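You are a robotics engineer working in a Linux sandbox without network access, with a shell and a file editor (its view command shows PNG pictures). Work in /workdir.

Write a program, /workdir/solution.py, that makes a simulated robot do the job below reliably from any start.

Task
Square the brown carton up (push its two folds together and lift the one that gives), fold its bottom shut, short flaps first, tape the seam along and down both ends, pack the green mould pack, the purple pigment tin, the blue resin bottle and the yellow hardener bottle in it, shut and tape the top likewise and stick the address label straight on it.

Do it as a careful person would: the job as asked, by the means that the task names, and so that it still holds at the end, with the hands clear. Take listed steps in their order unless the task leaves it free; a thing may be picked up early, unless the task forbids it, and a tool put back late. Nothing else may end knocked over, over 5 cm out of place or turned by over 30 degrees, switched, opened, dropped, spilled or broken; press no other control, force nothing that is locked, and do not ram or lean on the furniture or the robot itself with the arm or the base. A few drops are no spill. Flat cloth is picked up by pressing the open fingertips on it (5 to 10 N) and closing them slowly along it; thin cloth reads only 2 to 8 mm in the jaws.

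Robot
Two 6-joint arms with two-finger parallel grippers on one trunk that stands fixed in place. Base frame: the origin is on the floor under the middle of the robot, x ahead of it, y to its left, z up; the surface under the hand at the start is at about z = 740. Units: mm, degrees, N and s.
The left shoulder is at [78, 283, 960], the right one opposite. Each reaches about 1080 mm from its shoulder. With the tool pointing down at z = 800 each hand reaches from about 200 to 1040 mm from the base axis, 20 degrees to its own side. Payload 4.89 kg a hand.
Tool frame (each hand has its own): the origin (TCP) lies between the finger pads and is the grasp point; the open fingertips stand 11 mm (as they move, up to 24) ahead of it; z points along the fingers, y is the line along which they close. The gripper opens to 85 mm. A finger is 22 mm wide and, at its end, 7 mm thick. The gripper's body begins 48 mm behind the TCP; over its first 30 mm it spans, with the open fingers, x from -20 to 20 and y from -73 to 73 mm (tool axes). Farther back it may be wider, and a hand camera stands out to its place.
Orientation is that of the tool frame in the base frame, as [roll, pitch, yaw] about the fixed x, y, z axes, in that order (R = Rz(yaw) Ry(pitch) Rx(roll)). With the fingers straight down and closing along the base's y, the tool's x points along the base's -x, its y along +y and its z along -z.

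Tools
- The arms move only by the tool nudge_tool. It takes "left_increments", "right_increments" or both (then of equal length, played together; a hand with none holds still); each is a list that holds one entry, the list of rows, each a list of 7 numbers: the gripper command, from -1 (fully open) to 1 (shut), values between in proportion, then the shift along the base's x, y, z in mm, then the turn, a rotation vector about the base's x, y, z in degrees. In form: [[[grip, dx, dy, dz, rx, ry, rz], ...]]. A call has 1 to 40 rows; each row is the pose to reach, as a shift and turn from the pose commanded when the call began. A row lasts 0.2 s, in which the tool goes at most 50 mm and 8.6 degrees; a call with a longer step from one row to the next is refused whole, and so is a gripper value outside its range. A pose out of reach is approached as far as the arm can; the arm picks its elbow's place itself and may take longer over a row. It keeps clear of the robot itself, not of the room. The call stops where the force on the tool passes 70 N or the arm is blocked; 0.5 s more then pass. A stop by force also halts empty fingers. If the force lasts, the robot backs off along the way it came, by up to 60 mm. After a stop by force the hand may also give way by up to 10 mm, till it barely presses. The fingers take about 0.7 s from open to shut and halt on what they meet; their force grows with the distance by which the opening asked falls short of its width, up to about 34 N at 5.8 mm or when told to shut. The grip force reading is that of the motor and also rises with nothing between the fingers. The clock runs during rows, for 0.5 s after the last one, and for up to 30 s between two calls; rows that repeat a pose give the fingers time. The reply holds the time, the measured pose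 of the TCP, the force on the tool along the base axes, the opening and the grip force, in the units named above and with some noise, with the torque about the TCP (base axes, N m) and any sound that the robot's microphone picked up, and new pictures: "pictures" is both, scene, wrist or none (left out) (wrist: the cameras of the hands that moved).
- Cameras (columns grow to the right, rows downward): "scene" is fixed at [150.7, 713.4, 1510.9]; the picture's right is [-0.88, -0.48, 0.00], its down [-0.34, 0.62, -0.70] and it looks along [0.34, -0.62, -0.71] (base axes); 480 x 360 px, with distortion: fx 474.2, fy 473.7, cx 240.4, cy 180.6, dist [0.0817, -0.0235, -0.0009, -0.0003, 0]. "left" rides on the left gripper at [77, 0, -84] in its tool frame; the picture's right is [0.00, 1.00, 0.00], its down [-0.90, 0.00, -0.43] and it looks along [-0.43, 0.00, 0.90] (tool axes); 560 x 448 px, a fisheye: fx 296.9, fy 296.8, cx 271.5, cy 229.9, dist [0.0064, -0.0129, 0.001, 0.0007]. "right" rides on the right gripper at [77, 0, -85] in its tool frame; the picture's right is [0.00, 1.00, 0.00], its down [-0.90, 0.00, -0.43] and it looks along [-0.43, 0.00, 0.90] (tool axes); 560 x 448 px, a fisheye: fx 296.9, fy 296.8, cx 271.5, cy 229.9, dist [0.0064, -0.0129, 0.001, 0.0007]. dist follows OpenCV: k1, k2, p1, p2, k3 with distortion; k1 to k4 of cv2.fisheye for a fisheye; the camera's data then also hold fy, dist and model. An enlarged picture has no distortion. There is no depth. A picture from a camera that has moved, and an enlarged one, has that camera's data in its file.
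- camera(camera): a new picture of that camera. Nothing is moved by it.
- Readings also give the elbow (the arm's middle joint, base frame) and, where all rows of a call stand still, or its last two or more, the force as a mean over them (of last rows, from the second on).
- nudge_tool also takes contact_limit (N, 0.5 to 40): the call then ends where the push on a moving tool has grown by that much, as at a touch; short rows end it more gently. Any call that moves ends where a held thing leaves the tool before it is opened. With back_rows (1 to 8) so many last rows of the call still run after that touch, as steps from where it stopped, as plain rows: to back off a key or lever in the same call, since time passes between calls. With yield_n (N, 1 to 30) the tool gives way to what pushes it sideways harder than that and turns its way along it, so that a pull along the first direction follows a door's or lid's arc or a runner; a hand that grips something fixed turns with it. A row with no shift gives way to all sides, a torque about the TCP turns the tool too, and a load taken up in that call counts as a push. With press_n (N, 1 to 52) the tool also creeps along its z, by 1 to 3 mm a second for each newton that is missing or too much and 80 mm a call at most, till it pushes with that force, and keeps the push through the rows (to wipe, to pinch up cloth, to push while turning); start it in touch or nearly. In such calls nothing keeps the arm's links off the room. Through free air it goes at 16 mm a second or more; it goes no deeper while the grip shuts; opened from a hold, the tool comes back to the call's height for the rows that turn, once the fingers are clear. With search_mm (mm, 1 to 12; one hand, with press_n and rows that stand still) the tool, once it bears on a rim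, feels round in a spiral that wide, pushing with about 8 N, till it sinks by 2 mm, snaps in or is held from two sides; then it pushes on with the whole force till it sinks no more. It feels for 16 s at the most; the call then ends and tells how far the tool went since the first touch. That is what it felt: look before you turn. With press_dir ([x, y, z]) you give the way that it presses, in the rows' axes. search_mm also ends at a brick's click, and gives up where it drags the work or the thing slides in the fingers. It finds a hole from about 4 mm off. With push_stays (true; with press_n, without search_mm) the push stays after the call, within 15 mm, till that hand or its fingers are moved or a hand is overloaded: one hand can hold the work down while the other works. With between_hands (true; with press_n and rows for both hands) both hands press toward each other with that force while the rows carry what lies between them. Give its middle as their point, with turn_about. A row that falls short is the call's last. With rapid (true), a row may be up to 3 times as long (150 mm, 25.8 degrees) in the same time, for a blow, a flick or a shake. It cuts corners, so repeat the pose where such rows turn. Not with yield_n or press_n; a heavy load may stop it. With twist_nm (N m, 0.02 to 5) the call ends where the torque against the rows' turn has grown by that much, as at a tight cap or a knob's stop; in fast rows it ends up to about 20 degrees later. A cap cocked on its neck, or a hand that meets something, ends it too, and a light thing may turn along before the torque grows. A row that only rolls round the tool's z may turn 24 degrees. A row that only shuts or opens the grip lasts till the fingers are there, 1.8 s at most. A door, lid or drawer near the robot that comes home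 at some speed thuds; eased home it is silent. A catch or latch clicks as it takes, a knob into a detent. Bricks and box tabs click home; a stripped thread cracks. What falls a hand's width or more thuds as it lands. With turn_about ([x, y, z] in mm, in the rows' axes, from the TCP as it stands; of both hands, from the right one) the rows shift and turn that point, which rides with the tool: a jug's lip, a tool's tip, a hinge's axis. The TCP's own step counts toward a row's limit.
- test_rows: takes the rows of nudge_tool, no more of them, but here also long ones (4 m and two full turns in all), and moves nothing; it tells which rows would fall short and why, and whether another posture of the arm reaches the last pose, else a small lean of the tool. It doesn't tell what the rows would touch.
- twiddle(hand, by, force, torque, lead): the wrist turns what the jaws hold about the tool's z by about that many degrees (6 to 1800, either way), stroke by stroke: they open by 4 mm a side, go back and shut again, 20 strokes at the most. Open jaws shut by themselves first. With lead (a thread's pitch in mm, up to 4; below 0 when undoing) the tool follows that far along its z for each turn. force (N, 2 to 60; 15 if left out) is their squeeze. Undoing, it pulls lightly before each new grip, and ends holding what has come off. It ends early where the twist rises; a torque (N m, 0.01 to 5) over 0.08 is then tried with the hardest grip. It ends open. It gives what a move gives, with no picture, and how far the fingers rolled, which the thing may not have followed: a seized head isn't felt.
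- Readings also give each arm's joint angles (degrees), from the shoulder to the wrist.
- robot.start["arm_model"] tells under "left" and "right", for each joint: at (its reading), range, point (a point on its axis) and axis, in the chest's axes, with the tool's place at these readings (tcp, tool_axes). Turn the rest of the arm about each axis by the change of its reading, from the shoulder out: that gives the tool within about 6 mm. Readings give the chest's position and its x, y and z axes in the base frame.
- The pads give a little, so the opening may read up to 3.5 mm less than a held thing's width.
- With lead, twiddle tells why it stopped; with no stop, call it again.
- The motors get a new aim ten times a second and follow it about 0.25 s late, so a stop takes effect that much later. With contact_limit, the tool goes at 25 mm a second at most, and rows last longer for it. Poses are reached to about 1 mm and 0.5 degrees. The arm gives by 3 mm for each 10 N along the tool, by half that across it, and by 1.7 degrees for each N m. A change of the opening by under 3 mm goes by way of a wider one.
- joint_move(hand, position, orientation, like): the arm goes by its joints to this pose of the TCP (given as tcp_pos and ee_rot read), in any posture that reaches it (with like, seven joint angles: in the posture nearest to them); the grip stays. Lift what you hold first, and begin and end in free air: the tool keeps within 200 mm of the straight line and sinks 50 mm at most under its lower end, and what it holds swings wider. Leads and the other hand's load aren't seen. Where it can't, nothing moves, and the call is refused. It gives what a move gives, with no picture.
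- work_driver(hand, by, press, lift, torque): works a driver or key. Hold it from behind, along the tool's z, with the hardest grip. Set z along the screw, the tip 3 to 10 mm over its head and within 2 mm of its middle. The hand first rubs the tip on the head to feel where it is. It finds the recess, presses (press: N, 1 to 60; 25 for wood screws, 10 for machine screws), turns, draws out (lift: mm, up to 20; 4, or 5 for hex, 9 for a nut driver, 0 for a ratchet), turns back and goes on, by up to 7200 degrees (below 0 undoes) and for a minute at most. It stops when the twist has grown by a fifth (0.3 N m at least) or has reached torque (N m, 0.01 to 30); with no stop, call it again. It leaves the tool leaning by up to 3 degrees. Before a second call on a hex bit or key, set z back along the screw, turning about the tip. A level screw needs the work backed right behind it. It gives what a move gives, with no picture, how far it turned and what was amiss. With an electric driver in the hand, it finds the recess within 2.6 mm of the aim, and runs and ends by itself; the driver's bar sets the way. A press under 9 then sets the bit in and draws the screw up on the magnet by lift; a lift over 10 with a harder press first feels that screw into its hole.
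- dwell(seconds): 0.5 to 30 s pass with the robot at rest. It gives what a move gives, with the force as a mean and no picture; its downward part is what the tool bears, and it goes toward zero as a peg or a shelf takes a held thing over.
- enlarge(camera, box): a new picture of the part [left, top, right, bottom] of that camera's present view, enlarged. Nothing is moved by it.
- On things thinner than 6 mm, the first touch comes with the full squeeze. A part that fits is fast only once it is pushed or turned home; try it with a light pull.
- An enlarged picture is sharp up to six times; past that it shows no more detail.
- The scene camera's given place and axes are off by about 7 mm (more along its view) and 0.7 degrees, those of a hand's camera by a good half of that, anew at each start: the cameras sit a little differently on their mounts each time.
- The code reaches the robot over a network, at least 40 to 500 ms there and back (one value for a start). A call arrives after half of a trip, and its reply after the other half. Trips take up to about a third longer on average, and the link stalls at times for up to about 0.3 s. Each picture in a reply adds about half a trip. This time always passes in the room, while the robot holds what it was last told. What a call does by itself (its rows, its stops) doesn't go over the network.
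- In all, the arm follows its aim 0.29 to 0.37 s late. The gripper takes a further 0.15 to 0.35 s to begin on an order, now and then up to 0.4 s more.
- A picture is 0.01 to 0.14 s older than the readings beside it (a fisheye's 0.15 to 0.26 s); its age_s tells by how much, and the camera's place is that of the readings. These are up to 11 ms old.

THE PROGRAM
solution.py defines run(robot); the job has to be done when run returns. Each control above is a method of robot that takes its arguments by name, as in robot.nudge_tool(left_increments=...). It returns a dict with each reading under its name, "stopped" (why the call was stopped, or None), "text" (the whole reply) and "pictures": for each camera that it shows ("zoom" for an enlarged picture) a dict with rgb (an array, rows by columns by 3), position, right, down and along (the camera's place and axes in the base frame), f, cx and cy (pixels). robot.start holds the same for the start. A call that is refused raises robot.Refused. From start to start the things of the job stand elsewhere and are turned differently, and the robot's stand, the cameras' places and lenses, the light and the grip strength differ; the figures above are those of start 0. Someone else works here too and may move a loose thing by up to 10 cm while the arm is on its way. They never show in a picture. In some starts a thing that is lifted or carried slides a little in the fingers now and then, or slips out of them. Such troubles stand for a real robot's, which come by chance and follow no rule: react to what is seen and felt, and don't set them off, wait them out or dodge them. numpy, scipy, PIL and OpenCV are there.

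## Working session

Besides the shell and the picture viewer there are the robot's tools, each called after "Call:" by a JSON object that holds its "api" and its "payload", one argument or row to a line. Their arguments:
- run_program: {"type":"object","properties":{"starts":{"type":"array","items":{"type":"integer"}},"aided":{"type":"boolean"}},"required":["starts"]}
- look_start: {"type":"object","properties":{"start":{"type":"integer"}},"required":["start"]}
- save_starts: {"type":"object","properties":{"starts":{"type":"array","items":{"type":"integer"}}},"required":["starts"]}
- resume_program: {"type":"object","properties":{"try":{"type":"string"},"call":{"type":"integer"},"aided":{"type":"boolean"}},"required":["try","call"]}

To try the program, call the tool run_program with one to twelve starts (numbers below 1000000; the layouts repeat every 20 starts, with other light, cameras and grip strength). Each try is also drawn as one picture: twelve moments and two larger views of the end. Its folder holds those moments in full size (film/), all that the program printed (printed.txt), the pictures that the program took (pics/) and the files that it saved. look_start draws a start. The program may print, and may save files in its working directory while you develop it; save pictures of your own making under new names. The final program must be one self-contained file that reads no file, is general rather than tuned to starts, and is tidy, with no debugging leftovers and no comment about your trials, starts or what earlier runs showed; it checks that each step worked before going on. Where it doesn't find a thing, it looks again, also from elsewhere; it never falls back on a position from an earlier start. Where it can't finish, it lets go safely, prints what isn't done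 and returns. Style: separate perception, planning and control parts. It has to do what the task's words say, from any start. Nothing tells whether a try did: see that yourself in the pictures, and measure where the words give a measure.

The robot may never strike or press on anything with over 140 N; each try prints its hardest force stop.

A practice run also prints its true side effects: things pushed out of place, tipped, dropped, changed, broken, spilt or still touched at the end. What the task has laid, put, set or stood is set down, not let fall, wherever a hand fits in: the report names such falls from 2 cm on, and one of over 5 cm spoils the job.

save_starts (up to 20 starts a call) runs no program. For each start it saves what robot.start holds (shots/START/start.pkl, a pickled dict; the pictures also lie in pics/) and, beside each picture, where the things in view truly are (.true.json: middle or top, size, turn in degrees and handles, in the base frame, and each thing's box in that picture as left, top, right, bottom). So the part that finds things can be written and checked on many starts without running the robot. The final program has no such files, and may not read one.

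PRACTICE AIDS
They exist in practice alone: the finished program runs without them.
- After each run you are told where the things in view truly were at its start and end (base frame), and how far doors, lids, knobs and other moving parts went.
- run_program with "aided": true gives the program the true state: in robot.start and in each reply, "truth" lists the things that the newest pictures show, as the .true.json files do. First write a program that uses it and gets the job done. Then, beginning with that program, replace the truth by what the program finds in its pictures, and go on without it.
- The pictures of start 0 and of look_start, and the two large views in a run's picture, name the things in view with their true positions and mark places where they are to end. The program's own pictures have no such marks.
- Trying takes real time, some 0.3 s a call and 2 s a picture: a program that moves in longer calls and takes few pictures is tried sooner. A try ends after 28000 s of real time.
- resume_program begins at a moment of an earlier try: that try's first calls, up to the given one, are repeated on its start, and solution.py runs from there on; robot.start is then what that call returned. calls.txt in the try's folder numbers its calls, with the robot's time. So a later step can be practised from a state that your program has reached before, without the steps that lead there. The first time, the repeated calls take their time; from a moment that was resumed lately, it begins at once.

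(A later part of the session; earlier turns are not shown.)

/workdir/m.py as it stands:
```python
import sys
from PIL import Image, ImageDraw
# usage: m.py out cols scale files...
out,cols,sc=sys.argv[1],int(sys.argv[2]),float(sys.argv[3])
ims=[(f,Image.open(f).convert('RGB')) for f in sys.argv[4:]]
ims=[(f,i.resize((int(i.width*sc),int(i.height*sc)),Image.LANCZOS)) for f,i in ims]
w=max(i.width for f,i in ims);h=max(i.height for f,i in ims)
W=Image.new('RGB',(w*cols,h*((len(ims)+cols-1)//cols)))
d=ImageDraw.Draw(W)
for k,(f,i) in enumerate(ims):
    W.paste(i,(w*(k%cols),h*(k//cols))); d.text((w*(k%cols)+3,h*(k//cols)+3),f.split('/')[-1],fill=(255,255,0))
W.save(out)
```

View /workdir/v/a.png

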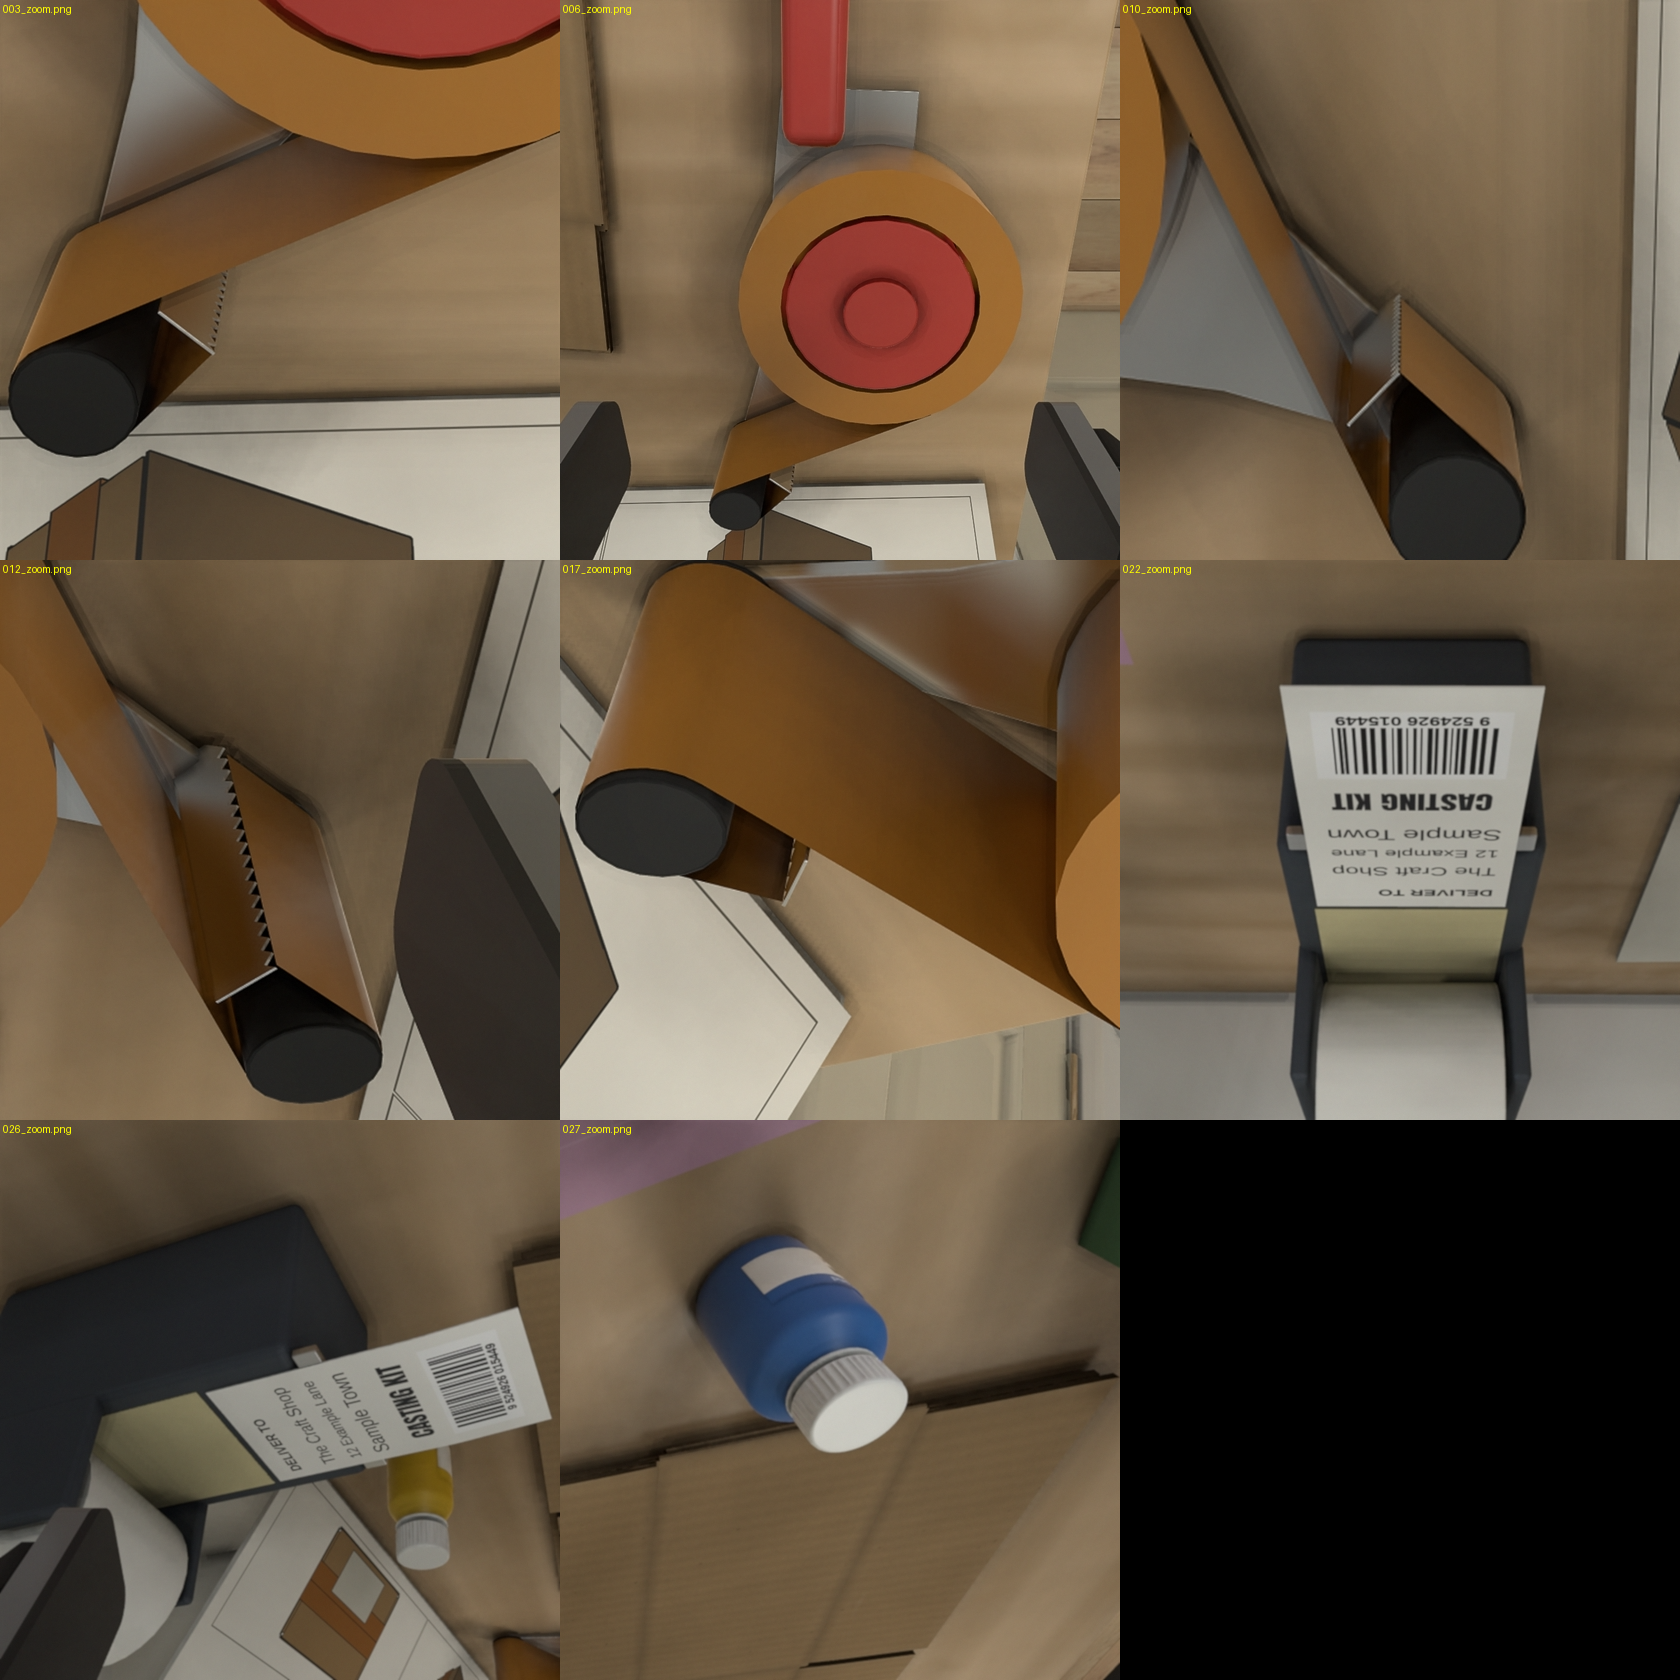

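```bash
cd /workdir
cat > dev.py <<'E'
import numpy as np, time, os, json, cv2, pickle
from scipy.spatial.transform import Rotation as Ro
np.set_printoptions(precision=1,suppress=True,linewidth=160)
A=np.array
def rot(rpy): return Ro.from_euler('xyz', rpy, degrees=True).as_matrix()
def rv(v): return Ro.from_rotvec(v,degrees=True).as_matrix()
def torv(R): return Ro.from_matrix(R).as_rotvec(degrees=True)
def Rx(a): return rv([a,0,0])
def Ry(a): return rv([0,a,0])
def Rz(a): return rv([0,0,a])
def unit(v): v=A(v,float); return v/np.linalg.norm(v)
D=rot([180,0,180])
def frame(z,x):
    z=unit(z); x=A(x,float); x=unit(x-z*(x@z)); return np.column_stack([x,np.cross(z,x),z])
def G(w): return float(np.clip(1-2*w/85,-1,1))
H=('left','right')
class B:
    def __init__(s, robot, cmd=None):
        s.r=robot; s.last=robot.start; s.n=0; s.t0=time.time()
        s.cmd={h:s.pose(h) for h in H}
        s.g={h:(G(s.last[h+'_opening']) if s.last[h+'_grasp_force']<5 else 1.) for h in H}
        for h in H:
            if s.last[h+'_opening']<1.5: s.g[h]=1.
            if s.last[h+'_opening']>84: s.g[h]=-1.
        s.truth={}; s.note(s.last); s.verbose=True
    def note(s,r):
        for t in r.get('truth') or []: s.truth[t['name']]=t
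    def pose(s,h): return A(s.last[h+'_tcp_pos']), rot(s.last[h+'_ee_rot'])
    def F(s,h): return A(s.last.get(h+'_mean force',s.last[h+'_ft_force']))
    def show(s,hs,tag=''):
        for h in hs:
            p,R=s.pose(h)
            print('%s t%.0f %s p%s e%s r%.1f F%s T%s o%.1f g%.0f'%(tag,s.last['clock'],h[0],p,p-s.cmd[h][0],np.linalg.norm(torv(R@s.cmd[h][1].T)),s.F(h),np.array2string(A(s.last[h+'_ft_torque']),precision=2),s.last[h+'_opening'],s.last[h+'_grasp_force']), ('STOP '+str(s.last['stopped'])) if s.last['stopped'] else '')
        for l in s.last['text'].split('\n'):
            if 'sound' in l or 'heard' in l: print('   ',l)
    def path(s,paths,v=200,w=35,hold=2,tag='',**kw):
        """paths: hand -> list of (p,R,g) (None keeps); equal lengths"""
        hs=list(paths); cur={h:(*s.cmd[h],s.g[h]) for h in hs}; rows={h:[] for h in hs}
        for k in range(len(paths[hs[0]])):
            nx={h:tuple(c if x is None else x for c,x in zip(cur[h],paths[h][k])) for h in hs}
            n=max(1,int(np.ceil(max(max(np.linalg.norm(A(nx[h][0])-cur[h][0])/(v*.2),np.linalg.norm(torv(nx[h][1]@cur[h][1].T))/(w*.2)) for h in hs)-1e-6)))
            for h in hs:
                r=torv(nx[h][1]@cur[h][1].T)
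                for i in range(1,n+1): rows[h].append((cur[h][0]+(A(nx[h][0])-cur[h][0])*i/n, rv(r*i/n)@cur[h][1], nx[h][2]))
                cur[h]=(A(nx[h][0],float),nx[h][1],nx[h][2])
        for h in hs: rows[h]+=[rows[h][-1]]*hold
        N=len(rows[hs[0]]); pic=kw.pop('pictures',None)
        for a in range(0,N,40):
            k=dict(kw)
            for h in hs:
                p0,R0=s.cmd[h]
                k[h+'_increments']=[[[float(g),*map(float,p-p0),*map(float,torv(R@R0.T))] for p,R,g in rows[h][a:a+40]]]
            if pic and a+40>=N: k['pictures']=pic
            s.last=s.r.nudge_tool(**k); s.n+=1; s.note(s.last)
            for h in hs:
                p,R,g=rows[h][min(N,a+40)-1]; s.cmd[h]=(p,R); s.g[h]=g
                if s.last['stopped'] or 'press_n' in kw or 'yield_n' in kw: s.cmd[h]=s.pose(h)
            if s.last['stopped']: break
        if s.verbose: s.show(hs,tag)
        return s.last
    def go(s,h,p=None,R=None,g=None,**kw): return s.path({h:[(p,R,g)]},**kw)
    def go2(s,l,r,**kw): return s.path({'left':[l],'right':[r]},**kw)
    def by(s,h,d,**kw): return s.go(h,s.cmd[h][0]+A(d,float),**kw)
    def cam(s,c='scene'):
        r=s.r.camera(camera=c); s.note(r); s.lastpic=r; return r
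    def angles(s,r=None):
        r=r or s.last; o=[]
        for t in r.get('truth') or []:
            if t['name']=='brown carton': o.append('C%s y%.0f t%.0f'%(A(t['centre']),t['yaw'],t['tilt']))
            elif 'brown carton' in t['name'] and 'now' in t: o.append('%s=%.0f'%(''.join(w[:2] for w in t['name'].split()[2:]),t['now']))
        print('   ',' '.join(o))
    def zoom(s,c,P,half):
        if c=='scene':
            k=s.r.start.get('pictures',{}).get('scene') or s.scene
            d=A(P)-k['position']; x,y,z=d@k['right'],d@k['down'],d@k['along']; u=k['cx']+k['f']*x/z; v=k['cy']+k['f']*y/z; W,Hh=480,360
        else:
            p,R=s.pose(c); d=R.T@(A(P)-p)-A([77,0,-84]); x,y,z=d[1],d@A([-.903,0,-.43]),d@A([-.43,0,.903])
            r=np.hypot(x,y); th=np.arctan2(r,z); u=275+297*th*x/r; v=227+297*th*y/r; W,Hh=560,448
        r=s.r.enlarge(camera=c,box=[int(max(0,u-half)),int(max(0,v-half)),int(min(W,u+half)),int(min(Hh,v+half))]); s.note(r); return r
E
cat > kin.py <<'E'
from dev import *
M=pickle.load(open('/workdir/shots/0/start.pkl','rb'))['arm_model']
CH=A([0,0,960.]); J=[0,1,3,4,5,6]
def fk(h,q,full=False):
    m=M[h]; R=np.eye(3); t=np.zeros(3); pts=[]; ax=[]
    for j,a in zip(J,q):
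        p=A(m['point'][j]); w=unit(m['axis'][j])
        pts.append(R@p+t+CH); ax.append(R@w)
        Q=rv(w*(a-m['at'][j])); t=t+R@(p-Q@p); R=R@Q
    P=R@A(m['tcp'])+t+CH; T=R@A(m['tool_axes']).T
    return (P,T,A(pts),A(ax)) if full else (P,T)
Q0={'left':A([0,0,105,105,90,0.]),'right':A([0,0,105,105,90,0.])}
def ik(h,p,R,q=None):
    q=A(Q0[h] if q is None else q,float)
    p0,R0=fk(h,q); r=torv(R@R0.T); n=int(max(np.linalg.norm(p-p0)/60,np.linalg.norm(r)/12))+1
    for k in list(range(1,n+1))+[n]*4:
        pp=p0+(p-p0)*k/n; RR=rv(r*k/n)@R0
        for it in range(2):
            P,T,pts,ax=fk(h,q,True)
            e=np.r_[pp-P,np.radians(torv(RR@T.T))*200]
            Jm=np.vstack([np.cross(ax,P-pts).T,ax.T*200])
            q=q+np.degrees(Jm.T@np.linalg.solve(Jm@Jm.T+4*np.eye(6),e))
    P,T=fk(h,q)
    return q,np.linalg.norm(P-p)+np.linalg.norm(torv(R@T.T))
def margin(h,q):
    r=A(M[h]['range'])[J]; return np.min(np.minimum(q-r[:,0],r[:,1]-q))
def caps(h,q):
    P,T,pt,ax=fk(h,q,True); n=ax[1]; s=1 if h=='left' else -1
    n=unit(pt[1]-pt[0]); el=pt[2]; el2=el+n*131; w1=pt[3]; w2=pt[4]; w3=w2+(pt[5]-w2)*0
    z=T[:,2]; c=P-z*242
    return [(pt[0]-A([0,0,160]),pt[0]+A([0,0,10]),62),(pt[0],pt[1]+n*10,62),(pt[1],el2,52),(el2+n*10,el,60),(el,w1,42),(w1-n*20,w1+n*70,42),(w2-unit(c-w2)*15,w2+unit(c-w2)*50,42),(c-z*15,P-z*150,42),(P-z*150,P-z*100,38),(P+T@A([40,0,-105]),P+T@A([82,0,-98]),22),(P+T@A([0,-50,-60]),P+T@A([0,50,-60]),22),(P-z*50,P+z*10,12)]
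def segd(a,b,c,d):
    t=np.linspace(0,1,12)[:,None]; X=a+(b-a)*t; u=d-c; s=np.clip((X-c)@u/(u@u),0,1)[:,None]
    return np.linalg.norm(X-c-u*s,axis=1).min()
def gap(ql,qr):
    return min((segd(a,b,c,d)-r-r2,i,j) for i,(a,b,r) in enumerate(caps('left',ql)) for j,(c,d,r2) in enumerate(caps('right',qr)))
def low(h,q): return min((min(a[2],b[2])-r,i) for i,(a,b,r) in enumerate(caps(h,q)) if 3<i<9)
def rep(h,p,R,q=None):
    q,e=ik(h,A(p,float),R,q); print(h,q,'err %.1f margin %.0f low %.0f/%d'%(e,margin(h,q),*low(h,q)),'w1',fk(h,q,True)[2][3]); return q
if __name__=='__main__':
    print(fk('left',[-21.6,7.5,123.6,127.5,80.6,-112.0])[0],[529.1,419,879.4]); print(fk('right',[27.5,10,133.7,170.7,103.5,24.2])[0],[469.6,-119.4,898.6])
    rep('left',[450,220,760],Rx(-45)@Rz(-90)@D)
    rep('right',[450,-100,760],Rx(45)@Rz(90)@D)
    rep('left',[450,100,1050],Ry(-90)@D)
    rep('left',[450,100,1050],Ry(-45)@D)
E
python3 kin.py; grep -E "^   (8|18) " v/truth.txt | grep -E "moves|178"
```

```text
[529.  419.2 879.1] [529.1, 419, 879.4]
[ 469.3 -119.6  898.4] [469.6, -119.4, 898.6]
left [ -15.8   26.4  141.5  152.7   47.1 -111.8] err 0.0 margin 22 low 793/8 w1 [322.6 487.  957.5]
right [  2.2  33.5 137.6 173.2  45.  -86.9] err 0.0 margin 26 low 793/8 w1 [ 354.9 -401.8  927.3]
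left [ 42.8  30.5 133.2 253.7 132.8  -0. ] err 0.0 margin 19 low 893/6 w1 [294.3 193.2 950. ]
left [ 35.4  -4.6 129.8 164.3 114.2  26.7] err 0.0 margin 34 low 1083/8 w1 [ 289.2  248.5 1157.9]
   8 {'top': [397.0, 196.0, 808.0], 'size': [178.0, 118.0], 'yaw': -93.0}
   18 {'top': [456.0, 130.0, 808.0], 'size': [178.0, 118.0], 'yaw': -71.0}
   8 {'centre': [514.0, 30.0, 744.0], 'handles': [[539.0, 29.0, 744.0]], 'moves': 'turns', 'axis': [-0.05, -1.0, 0.03], 'pivot': [481.0, 32.0, 744.0], 'now': -0.0, 'shut_open': [90.0, 0.0]}
   8 {'centre': [519.0, 60.0, 750.0], 'handles': [[544.0, 59.0, 750.0]], 'moves': 'turns', 'axis': [0.05, 1.0, 0.0], 'pivot': [486.0, 61.0, 750.0], 'now': 0.0, 'shut_open': [90.0, 0.0]}
   18 {'centre': [620.0, 50.0, 750.0], 'handles': [[644.0, 58.0, 750.0]], 'moves': 'turns', 'axis': [-0.33, 0.94, 0.0], 'pivot': [589.0, 39.0, 750.0], 'now': 0.0, 'shut_open': [90.0, 0.0]}
   8 {'centre': [434.0, 34.0, 744.0], 'moves': 'turns', 'axis': [-1.0, 0.05, 0.0], 'pivot': [437.0, 99.0, 743.0], 'now': 2.0, 'shut_open': [90.0, 0.0]}
   18 {'centre': [462.0, -6.0, 750.0], 'handles': [[449.0, -43.0, 750.0]], 'moves': 'turns', 'axis': [0.33, -0.94, 0.0], 'pivot': [494.0, 5.0, 750.0], 'now': 0.0, 'shut_open': [90.0, 0.0]}
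   18 {'centre': [541.0, 22.0, 750.0], 'moves': 'turns', 'axis': [-0.94, -0.33, 0.0], 'pivot': [573.0, -67.0, 748.0], 'now': 178.0, 'shut_open': [90.0, 0.0]}
```

```bash
cd /workdir; cat > solution.py <<'E'
import sys; sys.path.insert(0,'/workdir')
from dev import *
def run(robot):
    b=B(robot)
    t=b.truth['brown carton']; C=A(t['centre'],float); C[2]=740; Q=Rz(t['yaw']+90)  # local: x=v(top), y=-u(left)
    W=lambda x,y,z: C+Q@A([x,y,z],float)
    RL=Q@Rx(-30)@D; RR=Q@Rx(20)@D
    tip=lambda P,R: P-R[:,2]*24
    b.go2((tip(W(0,115,150),RL),RL,1),(tip(W(0,-245,150),RR),RR,1),pictures='scene')
    b.go2((tip(W(0,115,15),RL),RL,1),(tip(W(0,-245,15),RR),RR,1))
    b.by('left',[0,0,-25],contact_limit=4,v=15); zl=b.cmd['left'][0][2]
    b.by('left',[0,0,2])
    b.by('right',[0,0,-25],contact_limit=4,v=15)
    b.by('right',[0,0,2])
    b.by('left',Q@A([0,-14,0]),v=20)
    for k in range(8):
        b.by('right',Q@A([0,2.5,0]),v=20); b.show(['left'])
    b.angles(b.cam())
    b.zoom('scene',W(0,-65,20),110)
    print(time.time()-b.t0)
E
```

```text
(no output)
```

Call:
{"api": "run_program", "payload": {
  "starts": [8],
  "aided": true
}}

```text
start 8: the program ran to its end; ended at 23 s after 17 calls; force stops 1, the hardest at 70 N; side effects: parcel back is still touched; picture: runs/005_start8/film.png
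truly, at the start (base frame, mm): brown carton middle [442.0, 194.0, 742.0], turned -93.0 degrees; green mould pack middle [293.0, -125.0, 761.0], turned -169.0 degrees; brown carton inside top [397.0, 196.0, 808.0], turned -93.0 degrees; purple pigment tin middle [514.0, -128.0, 756.0], turned 120.0 degrees; blue resin bottle middle [622.0, 98.0, 780.0], turned -92.0 degrees; yellow hardener bottle middle [593.0, 40.0, 775.0], turned -61.0 degrees; address label middle [602.0, -93.0, 815.0], turned -90.0 degrees; label feeder middle [682.0, -93.0, 808.0], turned -90.0 degrees; red cottage roof middle [582.0, -238.0, 771.0], turned -90.0 degrees; upper cottage storey middle [485.0, -208.0, 767.0], turned -110.0 degrees; brown carton right top flap middle [514.0, 30.0, 744.0], turned to -0.0 degrees (shut 90.0, open 0.0); red tape gun middle [459.0, 393.0, 769.0], turned 3.0 degrees; brown carton back top flap middle [519.0, 60.0, 750.0], turned to 0.0 degrees (shut 90.0, open 0.0); lower cottage storey middle [407.0, -253.0, 763.0], turned -75.0 degrees; brown carton right wall middle [434.0, 34.0, 744.0], turned to 2.0 degrees (shut 90.0, open 0.0); carton leaflet middle [811.0, 231.0, 873.0], turned -92.0 degrees
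truly, at the end (base frame, mm): brown carton middle [442.0, 200.0, 742.0], turned -93.0 degrees; green mould pack middle [293.0, -125.0, 761.0], turned -169.0 degrees; brown carton inside top [398.0, 201.0, 809.0], turned -93.0 degrees; purple pigment tin middle [514.0, -128.0, 756.0], turned 120.0 degrees; blue resin bottle middle [622.0, 98.0, 780.0], turned -92.0 degrees; yellow hardener bottle middle [593.0, 40.0, 775.0], turned -61.0 degrees; address label middle [602.0, -93.0, 815.0], turned -90.0 degrees; brown carton right wall middle [434.0, 40.0, 744.0], turned to 2.0 degrees (shut 90.0, open 0.0); brown carton left wall middle [444.0, 230.0, 749.0], turned to 2.0 degrees (shut 90.0, open 0.0); red tape gun middle [460.0, 394.0, 769.0], turned 3.0 degrees; brown carton back wall middle [436.0, 70.0, 750.0], turned to 178.0 degrees (shut 90.0, open 0.0); brown carton right bottom flap middle [355.0, 44.0, 744.0], turned to -0.0 degrees (shut 90.0, open 0.0); brown carton left top flap middle [523.0, 226.0, 749.0], turned to 0.0 degrees (shut 90.0, open 0.0); brown carton left bottom flap middle [364.0, 234.0, 749.0], turned to 0.0 degrees (shut 90.0, open 0.0); brown carton back bottom flap middle [352.0, 74.0, 750.0], turned to 0.0 degrees (shut 90.0, open 0.0); brown carton back top flap middle [520.0, 66.0, 750.0], turned to 0.0 degrees (shut 90.0, open 0.0)
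truly, parts that move: brown carton right top flap turns from 90 (shut) to 0 (open) degrees: -0 at the start, -0 to -0 on the way, -0 at the end; brown carton back top flap turns from 90 (shut) to 0 (open) degrees: 0 at the start, 0 to 0 on the way, 0 at the end; brown carton right wall turns from 90 (shut) to 0 (open) degrees: 2 at the start, 2 to 2 on the way, 2 at the end; brown carton left wall turns from 90 (shut) to 0 (open) degrees: 2 at the start, 2 to 2 on the way, 2 at the end; brown carton back wall turns from 90 (shut) to 0 (open) degrees: 178 at the start, 178 to 178 on the way, 178 at the end; brown carton left top flap turns from 90 (shut) to 0 (open) degrees: 0 at the start, 0 to 0 on the way, 0 at the end; brown carton left bottom flap turns from 90 (shut) to 0 (open) degrees: 0 at the start, 0 to 0 on the way, 0 at the end; brown carton right bottom flap turns from 90 (shut) to 0 (open) degrees: -0 at the start, -0 to -0 on the way, -0 at the end
t5 l p[450.5 320.3 788.2] e[0. 0. 0.] r0.0 F[ 0.1 -1.   1.6] T[ 0.01 -0.03  0.01] o0.1 g0 STOP stopped in row 2 (left hand): the force on the tool changed by as much as was asked; the commanded pose now lies on the row's line, as far along as the tool got
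 t7 l p[450.4 320.1 789.9] e[-0.1 -0.2 -0.3] r0.1 F[-0.2 -0.2  0.3] T[ 0.    0.02 -0.01] o0.1 g0 
 t9 r p[428.3 -57.7 764.1] e[0. 0. 0.] r0.0 F[ 0.9 -0.2  1.6] T[-0.01 -0.02  0.02] o0.0 g26 STOP stopped in row 10 (right hand): the force on the tool changed by as much as was asked; the commanded pose now lies on the row's line, as far along as the tool got
 t11 r p[428.5 -56.2 765.9] e[ 0.2  1.5 -0.2] r0.0 F[ 0.3 -0.1 -0.1] T[-0.01  0.01  0.  ] o0.0 g26 
 t13 l p[449.1 307.  789.9] e[-0.7  0.7 -0.3] r0.1 F[ 0.  -0.3 -0. ] T[-0.02  0.    0.03] o0.1 g0 
 t14 r p[429.4 -54.1 766. ] e[ 1.   1.1 -0.1] r0.0 F[ 0.1  0.2 -0.1] T[0. 0. 0.] o0.0 g25 
 t14 l p[449.1 307.1 789.9] e[-0.7  0.8 -0.3] r0.1 F[ 0.1  0.2 -0.3] T[ 0.05  0.   -0.02] o0.1 g0 
 t15 r p[428.9 -52.1 766. ] e[ 0.3  0.6 -0.1] r0.0 F[-0.  -0.1 -0.1] T[ 0.   -0.03  0.  ] o0.0 g26 
 t15 l p[449.1 307.1 789.9] e[-0.7  0.8 -0.3] r0.1 F[-0.  -0.3  0.3] T[-0.01  0.02 -0.03] o0.1 g0 
 t17 r p[428.5 -49.6 764.9] e[-0.2  0.6 -1.2] r0.0 F[0.  0.2 0.2] T[0.03 0.02 0.  ] o0.0 g25 
 t17 l p[449.1 307.1 789.9] e[-0.7  0.8 -0.3] r0.1 F[-0.3  0.1 -0.2] T[-0.03  0.    0.01] o0.1 g0 
 t18 r p[429.3 -47.4 765.8] e[ 0.5  0.3 -0.3] r0.0 F[ 0.1 -0.2 -0.3] T[-0.02  0.01 -0.02] o0.0 g26 
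 t18 l p[449.1 307.1 789.9] e[-0.7  0.8 -0.3] r0.1 F[-0.2  0.3 -0.2] T[ 0.   -0.02 -0.01] o0.1 g0 
 t19 r p[428.8 -45.5 766. ] e[-0.2 -0.3 -0.1] r0.0 F[ 0.1  0.1 -0. ] T[0.01 0.03 0.  ] o0.0 g26 
 t19 l p[449.1 307.1 789.9] e[-0.7  0.8 -0.3] r0.1 F[ 0.1 -0.   0.1] T[-0.02  0.01 -0.03] o0.1 g0 
 t21 r p[428.5 -43.1 765.9] e[-0.6 -0.4 -0.2] r0.0 F[ 0.  -0.2  0.5] T[-0.04  0.    0.02] o0.0 g26 
 t21 l p[449.1 307.1 789.9] e[-0.7  0.8 -0.3] r0.1 F[ 0.3 -0.1  0. ] T[0.   0.   0.02] o0.1 g0 
 t22 r p[428.7 -40.5 765.1] e[-0.5 -0.3 -1. ] r0.0 F[-0.1 -0.1  0.4] T[0.02 0.01 0.02] o0.0 g26 
 t22 l p[449.1 307.1 789.9] e[-0.7  0.8 -0.3] r0.1 F[-0.1  0.  -0.3] T[-0.01 -0.02  0.02] o0.1 g0 
 t23 r p[429.2 -38.1 765.5] e[-0.1 -0.4 -0.6] r0.0 F[ 0.3 -0.2  0.1] T[-0.01  0.01  0.01] o0.0 g26 
 t23 l p[449.1 307.1 789.9] e[-0.7  0.8 -0.3] r0.1 F[-0.1 -0.1 -0. ] T[-0.01 -0.01  0.05] o0.1 g0 
    C[442. 200. 742.] y-93 t0 riwa=2 lewa=2 bawa=178 ribofl=-0 ritofl=-0 letofl=0 lebofl=0 babofl=0
32.522977352142334
```

```bash
cd /workdir; head -5 runs/005_start8/printed.txt; ls runs/005_start8/pics; python3 m.py v/a.png 3 1 runs/005_start8/film/0[123]*.png runs/005_start8/pics/*zoom.png
```

```text
 t3 l p[447.9 320.6 911.9] e[-0.7 -0.2  1.1] r0.2 F[-0.2 -0.3 -0.5] T[0.   0.01 0.  ] o0.1 g17 
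 t3 r p[428.4 -57.6 914. ] e[-0.3  1.3  1.4] r0.1 F[-0.2  0.3  0.1] T[ 0.01 -0.01  0.01] o0.0 g25 
 t4 l p[450.8 320.1 788.1] e[0. 0. 0.] r0.0 F[-0.2  2.2  9.3] T[ 0.05 -0.02 -0.07] o0.1 g0 STOP stopped in row 6 (left hand): the force on the tool passed its limit at 70 N (the readings are from after the stop); the commanded pose is now the measured one
 t4 r p[428.6 -58.5 786.6] e[0. 0. 0.] r0.0 F[ 2.6  0.6 -0.6] T[0.   0.05 0.02] o0.0 g26 STOP stopped in row 6 (left hand): the force on the tool passed its limit at 70 N (the readings are from after the stop); the commanded pose is now the measured one
 t5 l p[450.5 320.3 788.2] e[0. 0. 0.] r0.0 F[ 0.1 -1.   1.6] T[ 0.01 -0.03  0.01] o0.1 g0 STOP stopped in row 2 (left hand): the force on the tool changed by as much as was asked; the commanded pose now lies on the row's line, as far along as the tool got
000_left.json
000_left.png
000_right.json
000_right.png
000_scene.json
000_scene.png
001_scene.json
001_scene.png
019_scene.json
019_scene.png
020_zoom.json
020_zoom.png
```

View /workdir/v/a.png

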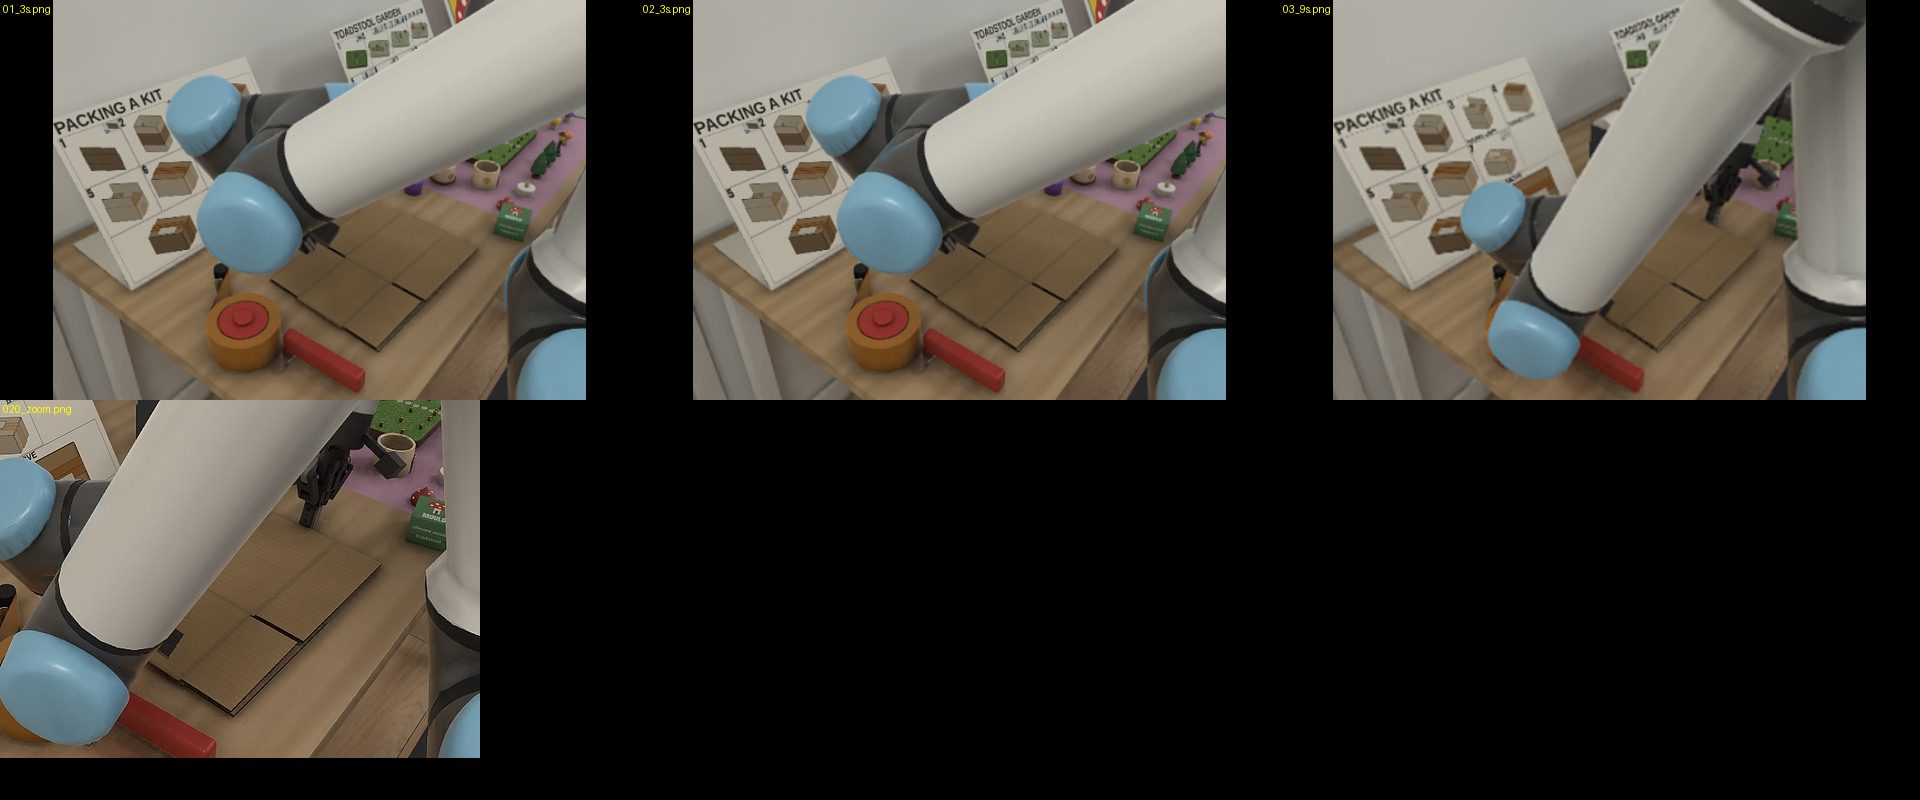

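```bash
cd /workdir
cat > solution.py <<'E'
import sys; sys.path.insert(0,'/workdir')
from dev import *
def run(robot):
    b=B(robot)
    t=b.truth['brown carton']; C=A(t['centre'],float); C[2]=740; Q=Rz(t['yaw']+90)  # local: x=v(top), y=-u(left)
    W=lambda x,y,z: C+Q@A([x,y,z],float)
    RL=Q@Rx(-5)@Rz(-90)@D; RR=Q@Rx(5)@Rz(90)@D
    tip=lambda P,R: P-R[:,2]*23
    g=G(30)
    b.go2((tip(W(0,118,150),RL),RL,g),(tip(W(0,-248,150),RR),RR,g))
    b.go2((tip(W(0,118,10),RL),RL,g),(tip(W(0,-248,10),RR),RR,g))
    b.by('left',[0,0,-25],contact_limit=4,v=15); zl=b.cmd['left'][0][2]
    b.by('left',[0,0,1.5])
    b.by('right',[0,0,-25],contact_limit=4,v=15)
    b.by('right',[0,0,1.5])
    b.by('left',Q@A([0,-10,0]),v=20)
    b.by('right',Q@A([0,25,0]),v=20,contact_limit=3)
    for k in range(4):
        b.by('right',Q@A([0,1.5,0]),v=20); b.show(['left'])
    b.angles(b.cam())
    for k in range(4):
        b.by('right',Q@A([0,0.5,4]),v=20); b.show(['left'])
    b.angles(b.cam())
    b.zoom('scene',W(0,-65,20),110)
    print(time.time()-b.t0)
E
```

```text
(no output)
```

Call:
{"api": "run_program", "payload": {
  "starts": [9],
  "aided": true
}}

```text
start 9: the program ran to its end; ended at 29 s after 19 calls; force stops 0; side effects: parcel is still touched; parcel right is still touched; parcel left is still touched; picture: runs/006_start9/film.png
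truly, at the start (base frame, mm): brown carton middle [401.0, 133.0, 742.0], turned -125.0 degrees; green mould pack middle [342.0, -155.0, 761.0], turned 23.0 degrees; brown carton inside top [364.0, 159.0, 808.0], turned -125.0 degrees; purple pigment tin middle [227.0, -192.0, 756.0], turned -87.0 degrees; blue resin bottle middle [565.0, 61.0, 780.0], turned 60.0 degrees; yellow hardener bottle middle [471.0, -91.0, 775.0], turned -114.0 degrees; address label middle [561.0, -178.0, 815.0], turned -77.0 degrees; red tape gun middle [411.0, 333.0, 769.0], turned 0.0 degrees; label feeder middle [639.0, -160.0, 808.0], turned -77.0 degrees; carton leaflet middle [744.0, 185.0, 873.0], turned -81.0 degrees; red cottage roof middle [532.0, -288.0, 771.0], turned -90.0 degrees; brown carton left wall middle [418.0, 158.0, 748.0], turned to 2.0 degrees (shut 90.0, open 0.0); upper cottage storey middle [435.0, -258.0, 767.0], turned -110.0 degrees; brown carton left bottom flap middle [352.0, 203.0, 748.0], turned to 0.0 degrees (shut 90.0, open 0.0); brown carton left top flap middle [483.0, 112.0, 748.0], turned to 0.0 degrees (shut 90.0, open 0.0); brown carton front bottom flap middle [332.0, 181.0, 742.0], turned to 0.0 degrees (shut 90.0, open 0.0)
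truly, at the end (base frame, mm): brown carton middle [406.0, 139.0, 747.0], turned -125.0 degrees; green mould pack middle [342.0, -155.0, 761.0], turned 23.0 degrees; brown carton inside top [371.0, 167.0, 813.0], turned -125.0 degrees; purple pigment tin middle [227.0, -192.0, 756.0], turned -87.0 degrees; blue resin bottle middle [565.0, 61.0, 780.0], turned 60.0 degrees; yellow hardener bottle middle [471.0, -91.0, 775.0], turned -114.0 degrees; address label middle [561.0, -178.0, 815.0], turned -77.0 degrees; brown carton left wall middle [423.0, 163.0, 751.0], turned to 2.0 degrees (shut 90.0, open 0.0); brown carton right wall middle [314.0, 8.0, 757.0], turned to 2.0 degrees (shut 90.0, open 0.0); brown carton back wall middle [331.0, 33.0, 762.0], turned to 178.0 degrees (shut 90.0, open 0.0); brown carton left bottom flap middle [358.0, 209.0, 751.0], turned to 0.0 degrees (shut 90.0, open 0.0); brown carton left top flap middle [489.0, 118.0, 752.0], turned to 0.0 degrees (shut 90.0, open 0.0); brown carton right top flap middle [379.0, -38.0, 757.0], turned to -0.0 degrees (shut 90.0, open 0.0); red tape gun middle [411.0, 333.0, 769.0], turned 0.0 degrees; brown carton right bottom flap middle [248.0, 54.0, 757.0], turned to -0.0 degrees (shut 90.0, open 0.0); brown carton front bottom flap middle [337.0, 187.0, 747.0], turned to 0.0 degrees (shut 90.0, open 0.0)
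truly, parts that move: brown carton left wall turns from 90 (shut) to 0 (open) degrees: 2 at the start, 2 to 2 on the way, 2 at the end; brown carton left bottom flap turns from 90 (shut) to 0 (open) degrees: 0 at the start, 0 to 0 on the way, 0 at the end; brown carton left top flap turns from 90 (shut) to 0 (open) degrees: 0 at the start, 0 to 0 on the way, 0 at the end; brown carton front bottom flap turns from 90 (shut) to 0 (open) degrees: 0 at the start, 0 to 0 on the way, 0 at the end; brown carton right wall turns from 90 (shut) to 0 (open) degrees: 2 at the start, 2 to 2 on the way, 2 at the end; brown carton back wall turns from 90 (shut) to 0 (open) degrees: 178 at the start, 178 to 178 on the way, 178 at the end; brown carton right bottom flap turns from 90 (shut) to 0 (open) degrees: -0 at the start, -0 to -0 on the way, -0 at the end; brown carton right top flap turns from 90 (shut) to 0 (open) degrees: -0 at the start, -0 to -0 on the way, -0 at the end
0.0 F[ 0.4 -0.2  0. ] T[0.01 0.   0.  ] o29.6 g0 STOP stopped in row 6 (right hand): the force on the tool changed by as much as was asked; the commanded pose now lies on the row's line, as far along as the tool got
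 t13 r p[256.6 -73.7 765.5] e[ 0.  -0.3 -0.4] r0.1 F[-0.1 -0.  -0. ] T[-0.03  0.    0.03] o29.6 g0 
 t15 l p[464.6 224.  765.2] e[ 0.4  0.5 -0.8] r0.1 F[ 0.1 -0.3 -0.1] T[ 0.01 -0.01  0.  ] o29.4 g0 
 t17 r p[267.1 -59.1 765. ] e[0. 0. 0.] r0.0 F[-0.7 -1.8 -0.7] T[-0.05  0.05  0.01] o29.9 g0 STOP stopped in row 7 (right hand): the force on the tool changed by as much as was asked; the commanded pose now lies on the row's line, as far along as the tool got
 t18 r p[267.  -58.5 765.6] e[-1.  -0.6  0.6] r0.1 F[-1.6 -2.2  0.1] T[-0.06  0.01  0.  ] o29.9 g0 
 t18 l p[465.1 224.5 765.4] e[ 0.9  1.  -0.6] r0.1 F[ 1.7  2.3 -0.6] T[ 0.06 -0.06  0.  ] o29.4 g0 
 t20 r p[267.1 -57.3 765.2] e[-1.7 -0.7  0.2] r0.2 F[-2.6 -4.2 -0.3] T[-0.07  0.08 -0.05] o29.9 g1 
 t20 l p[465.5 224.9 765.5] e[ 1.3  1.4 -0.5] r0.2 F[ 2.5  4.3 -0.4] T[ 0.07 -0.13 -0.05] o29.4 g0 
 t21 r p[268.  -56.8 765.8] e[-1.7 -1.4  0.8] r0.4 F[-3.9 -6.3 -0.3] T[-0.14  0.04 -0.03] o29.9 g0 
 t21 l p[466.1 225.8 765.5] e[ 1.9  2.3 -0.5] r0.3 F[ 3.8  6.1 -0.6] T[ 0.15 -0.1   0.  ] o29.4 g0 
 t23 r p[268.3 -55.9 765.1] e[-2.2 -1.7  0.1] r0.5 F[-5.5 -8.5  0.1] T[-0.14  0.11 -0.01] o29.9 g0 
 t23 l p[466.3 226.4 765.9] e[ 2.1  2.9 -0.1] r0.5 F[ 5.2  8.2 -0.2] T[ 0.17 -0.12 -0.05] o29.4 g0 
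    C[405. 138. 742.] y-125 t0 lewa=2 bawa=178 lebofl=0 letofl=0 batofl=0 babofl=0 frbofl=0 frtofl=0
 t24 r p[268.4 -55.7 768. ] e[-2.4 -1.9 -1. ] r0.7 F[-5.8 -9.  -0.5] T[-0.22  0.14 -0.05] o29.9 g0 
 t24 l p[466.5 226.6 765.8] e[ 2.3  3.1 -0.2] r0.5 F[ 6.1  8.9 -0.5] T[ 0.23 -0.12 -0.06] o29.4 g0 
 t26 r p[268.6 -55.6 772.1] e[-2.5 -2.2 -0.9] r0.6 F[-6.4 -9.3  0.1] T[-0.23  0.1  -0.04] o29.9 g0 
 t26 l p[466.7 226.7 765.8] e[ 2.5  3.2 -0.2] r0.6 F[ 6.   9.7 -0.7] T[ 0.21 -0.11 -0.06] o29.4 g0 
 t28 r p[268.7 -55.4 776.3] e[-2.7 -2.4 -0.7] r0.7 F[-6.  -9.4 -0.1] T[-0.22  0.11 -0.07] o29.9 g0 
 t28 l p[466.6 226.7 765.7] e[ 2.4  3.2 -0.3] r0.6 F[ 6.   9.3 -0.6] T[ 0.19 -0.13 -0.07] o29.4 g0 
 t29 r p[269.7 -55.3 781.3] e[-2.  -2.8  0.3] r0.7 F[ -6.7 -10.1   0.3] T[-0.24  0.08  0.  ] o29.9 g0 
 t29 l p[467.  226.9 765.7] e[ 2.8  3.4 -0.3] r0.6 F[ 7.2  9.6 -0.9] T[ 0.2  -0.13 -0.03] o29.4 g0 
    C[406. 139. 747.] y-125 t3 lewa=2 bawa=178 lebofl=0 letofl=0 frbofl=0 batofl=0 frtofl=-0 babofl=0
51.03255343437195
```

```bash
cd /workdir; cat runs/006_start9/calls.txt | tr '\n' ';'; cat > solution.py <<'E'
import sys; sys.path.insert(0,'/workdir')
from dev import *
def run(robot):
    b=B(robot)
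    Q=Rz(-35)
    b.cmd['left']=(b.cmd['left'][0]-A([2.1,2.9,0]),b.cmd['left'][1]); b.cmd['right']=(b.cmd['right'][0]+A([2.2,1.7,0]),b.cmd['right'][1])
    for k in range(12):
        b.by('right',Q@A([0,3,0]),v=20)
        f=np.linalg.norm(b.F('right'))
        if k%3==2: b.angles(b.cam())
        if f>45 or f<8: break
    b.angles(b.cam())
    b.cam('left');b.cam('right')
    print(time.time()-b.t0)
E
```

```text
1 4.8 s nudge_tool;2 6.8 s nudge_tool;3 8.5 s nudge_tool;4 9.9 s nudge_tool;5 11.6 s nudge_tool;6 13.2 s nudge_tool;7 15.0 s nudge_tool;8 17.1 s nudge_tool;9 18.5 s nudge_tool;10 19.8 s nudge_tool;11 21.2 s nudge_tool;12 22.6 s nudge_tool;13 22.7 s camera;14 24.3 s nudge_tool;15 25.9 s nudge_tool;16 27.5 s nudge_tool;17 29.0 s nudge_tool;18 29.2 s camera;19 29.3 s enlarge;
```

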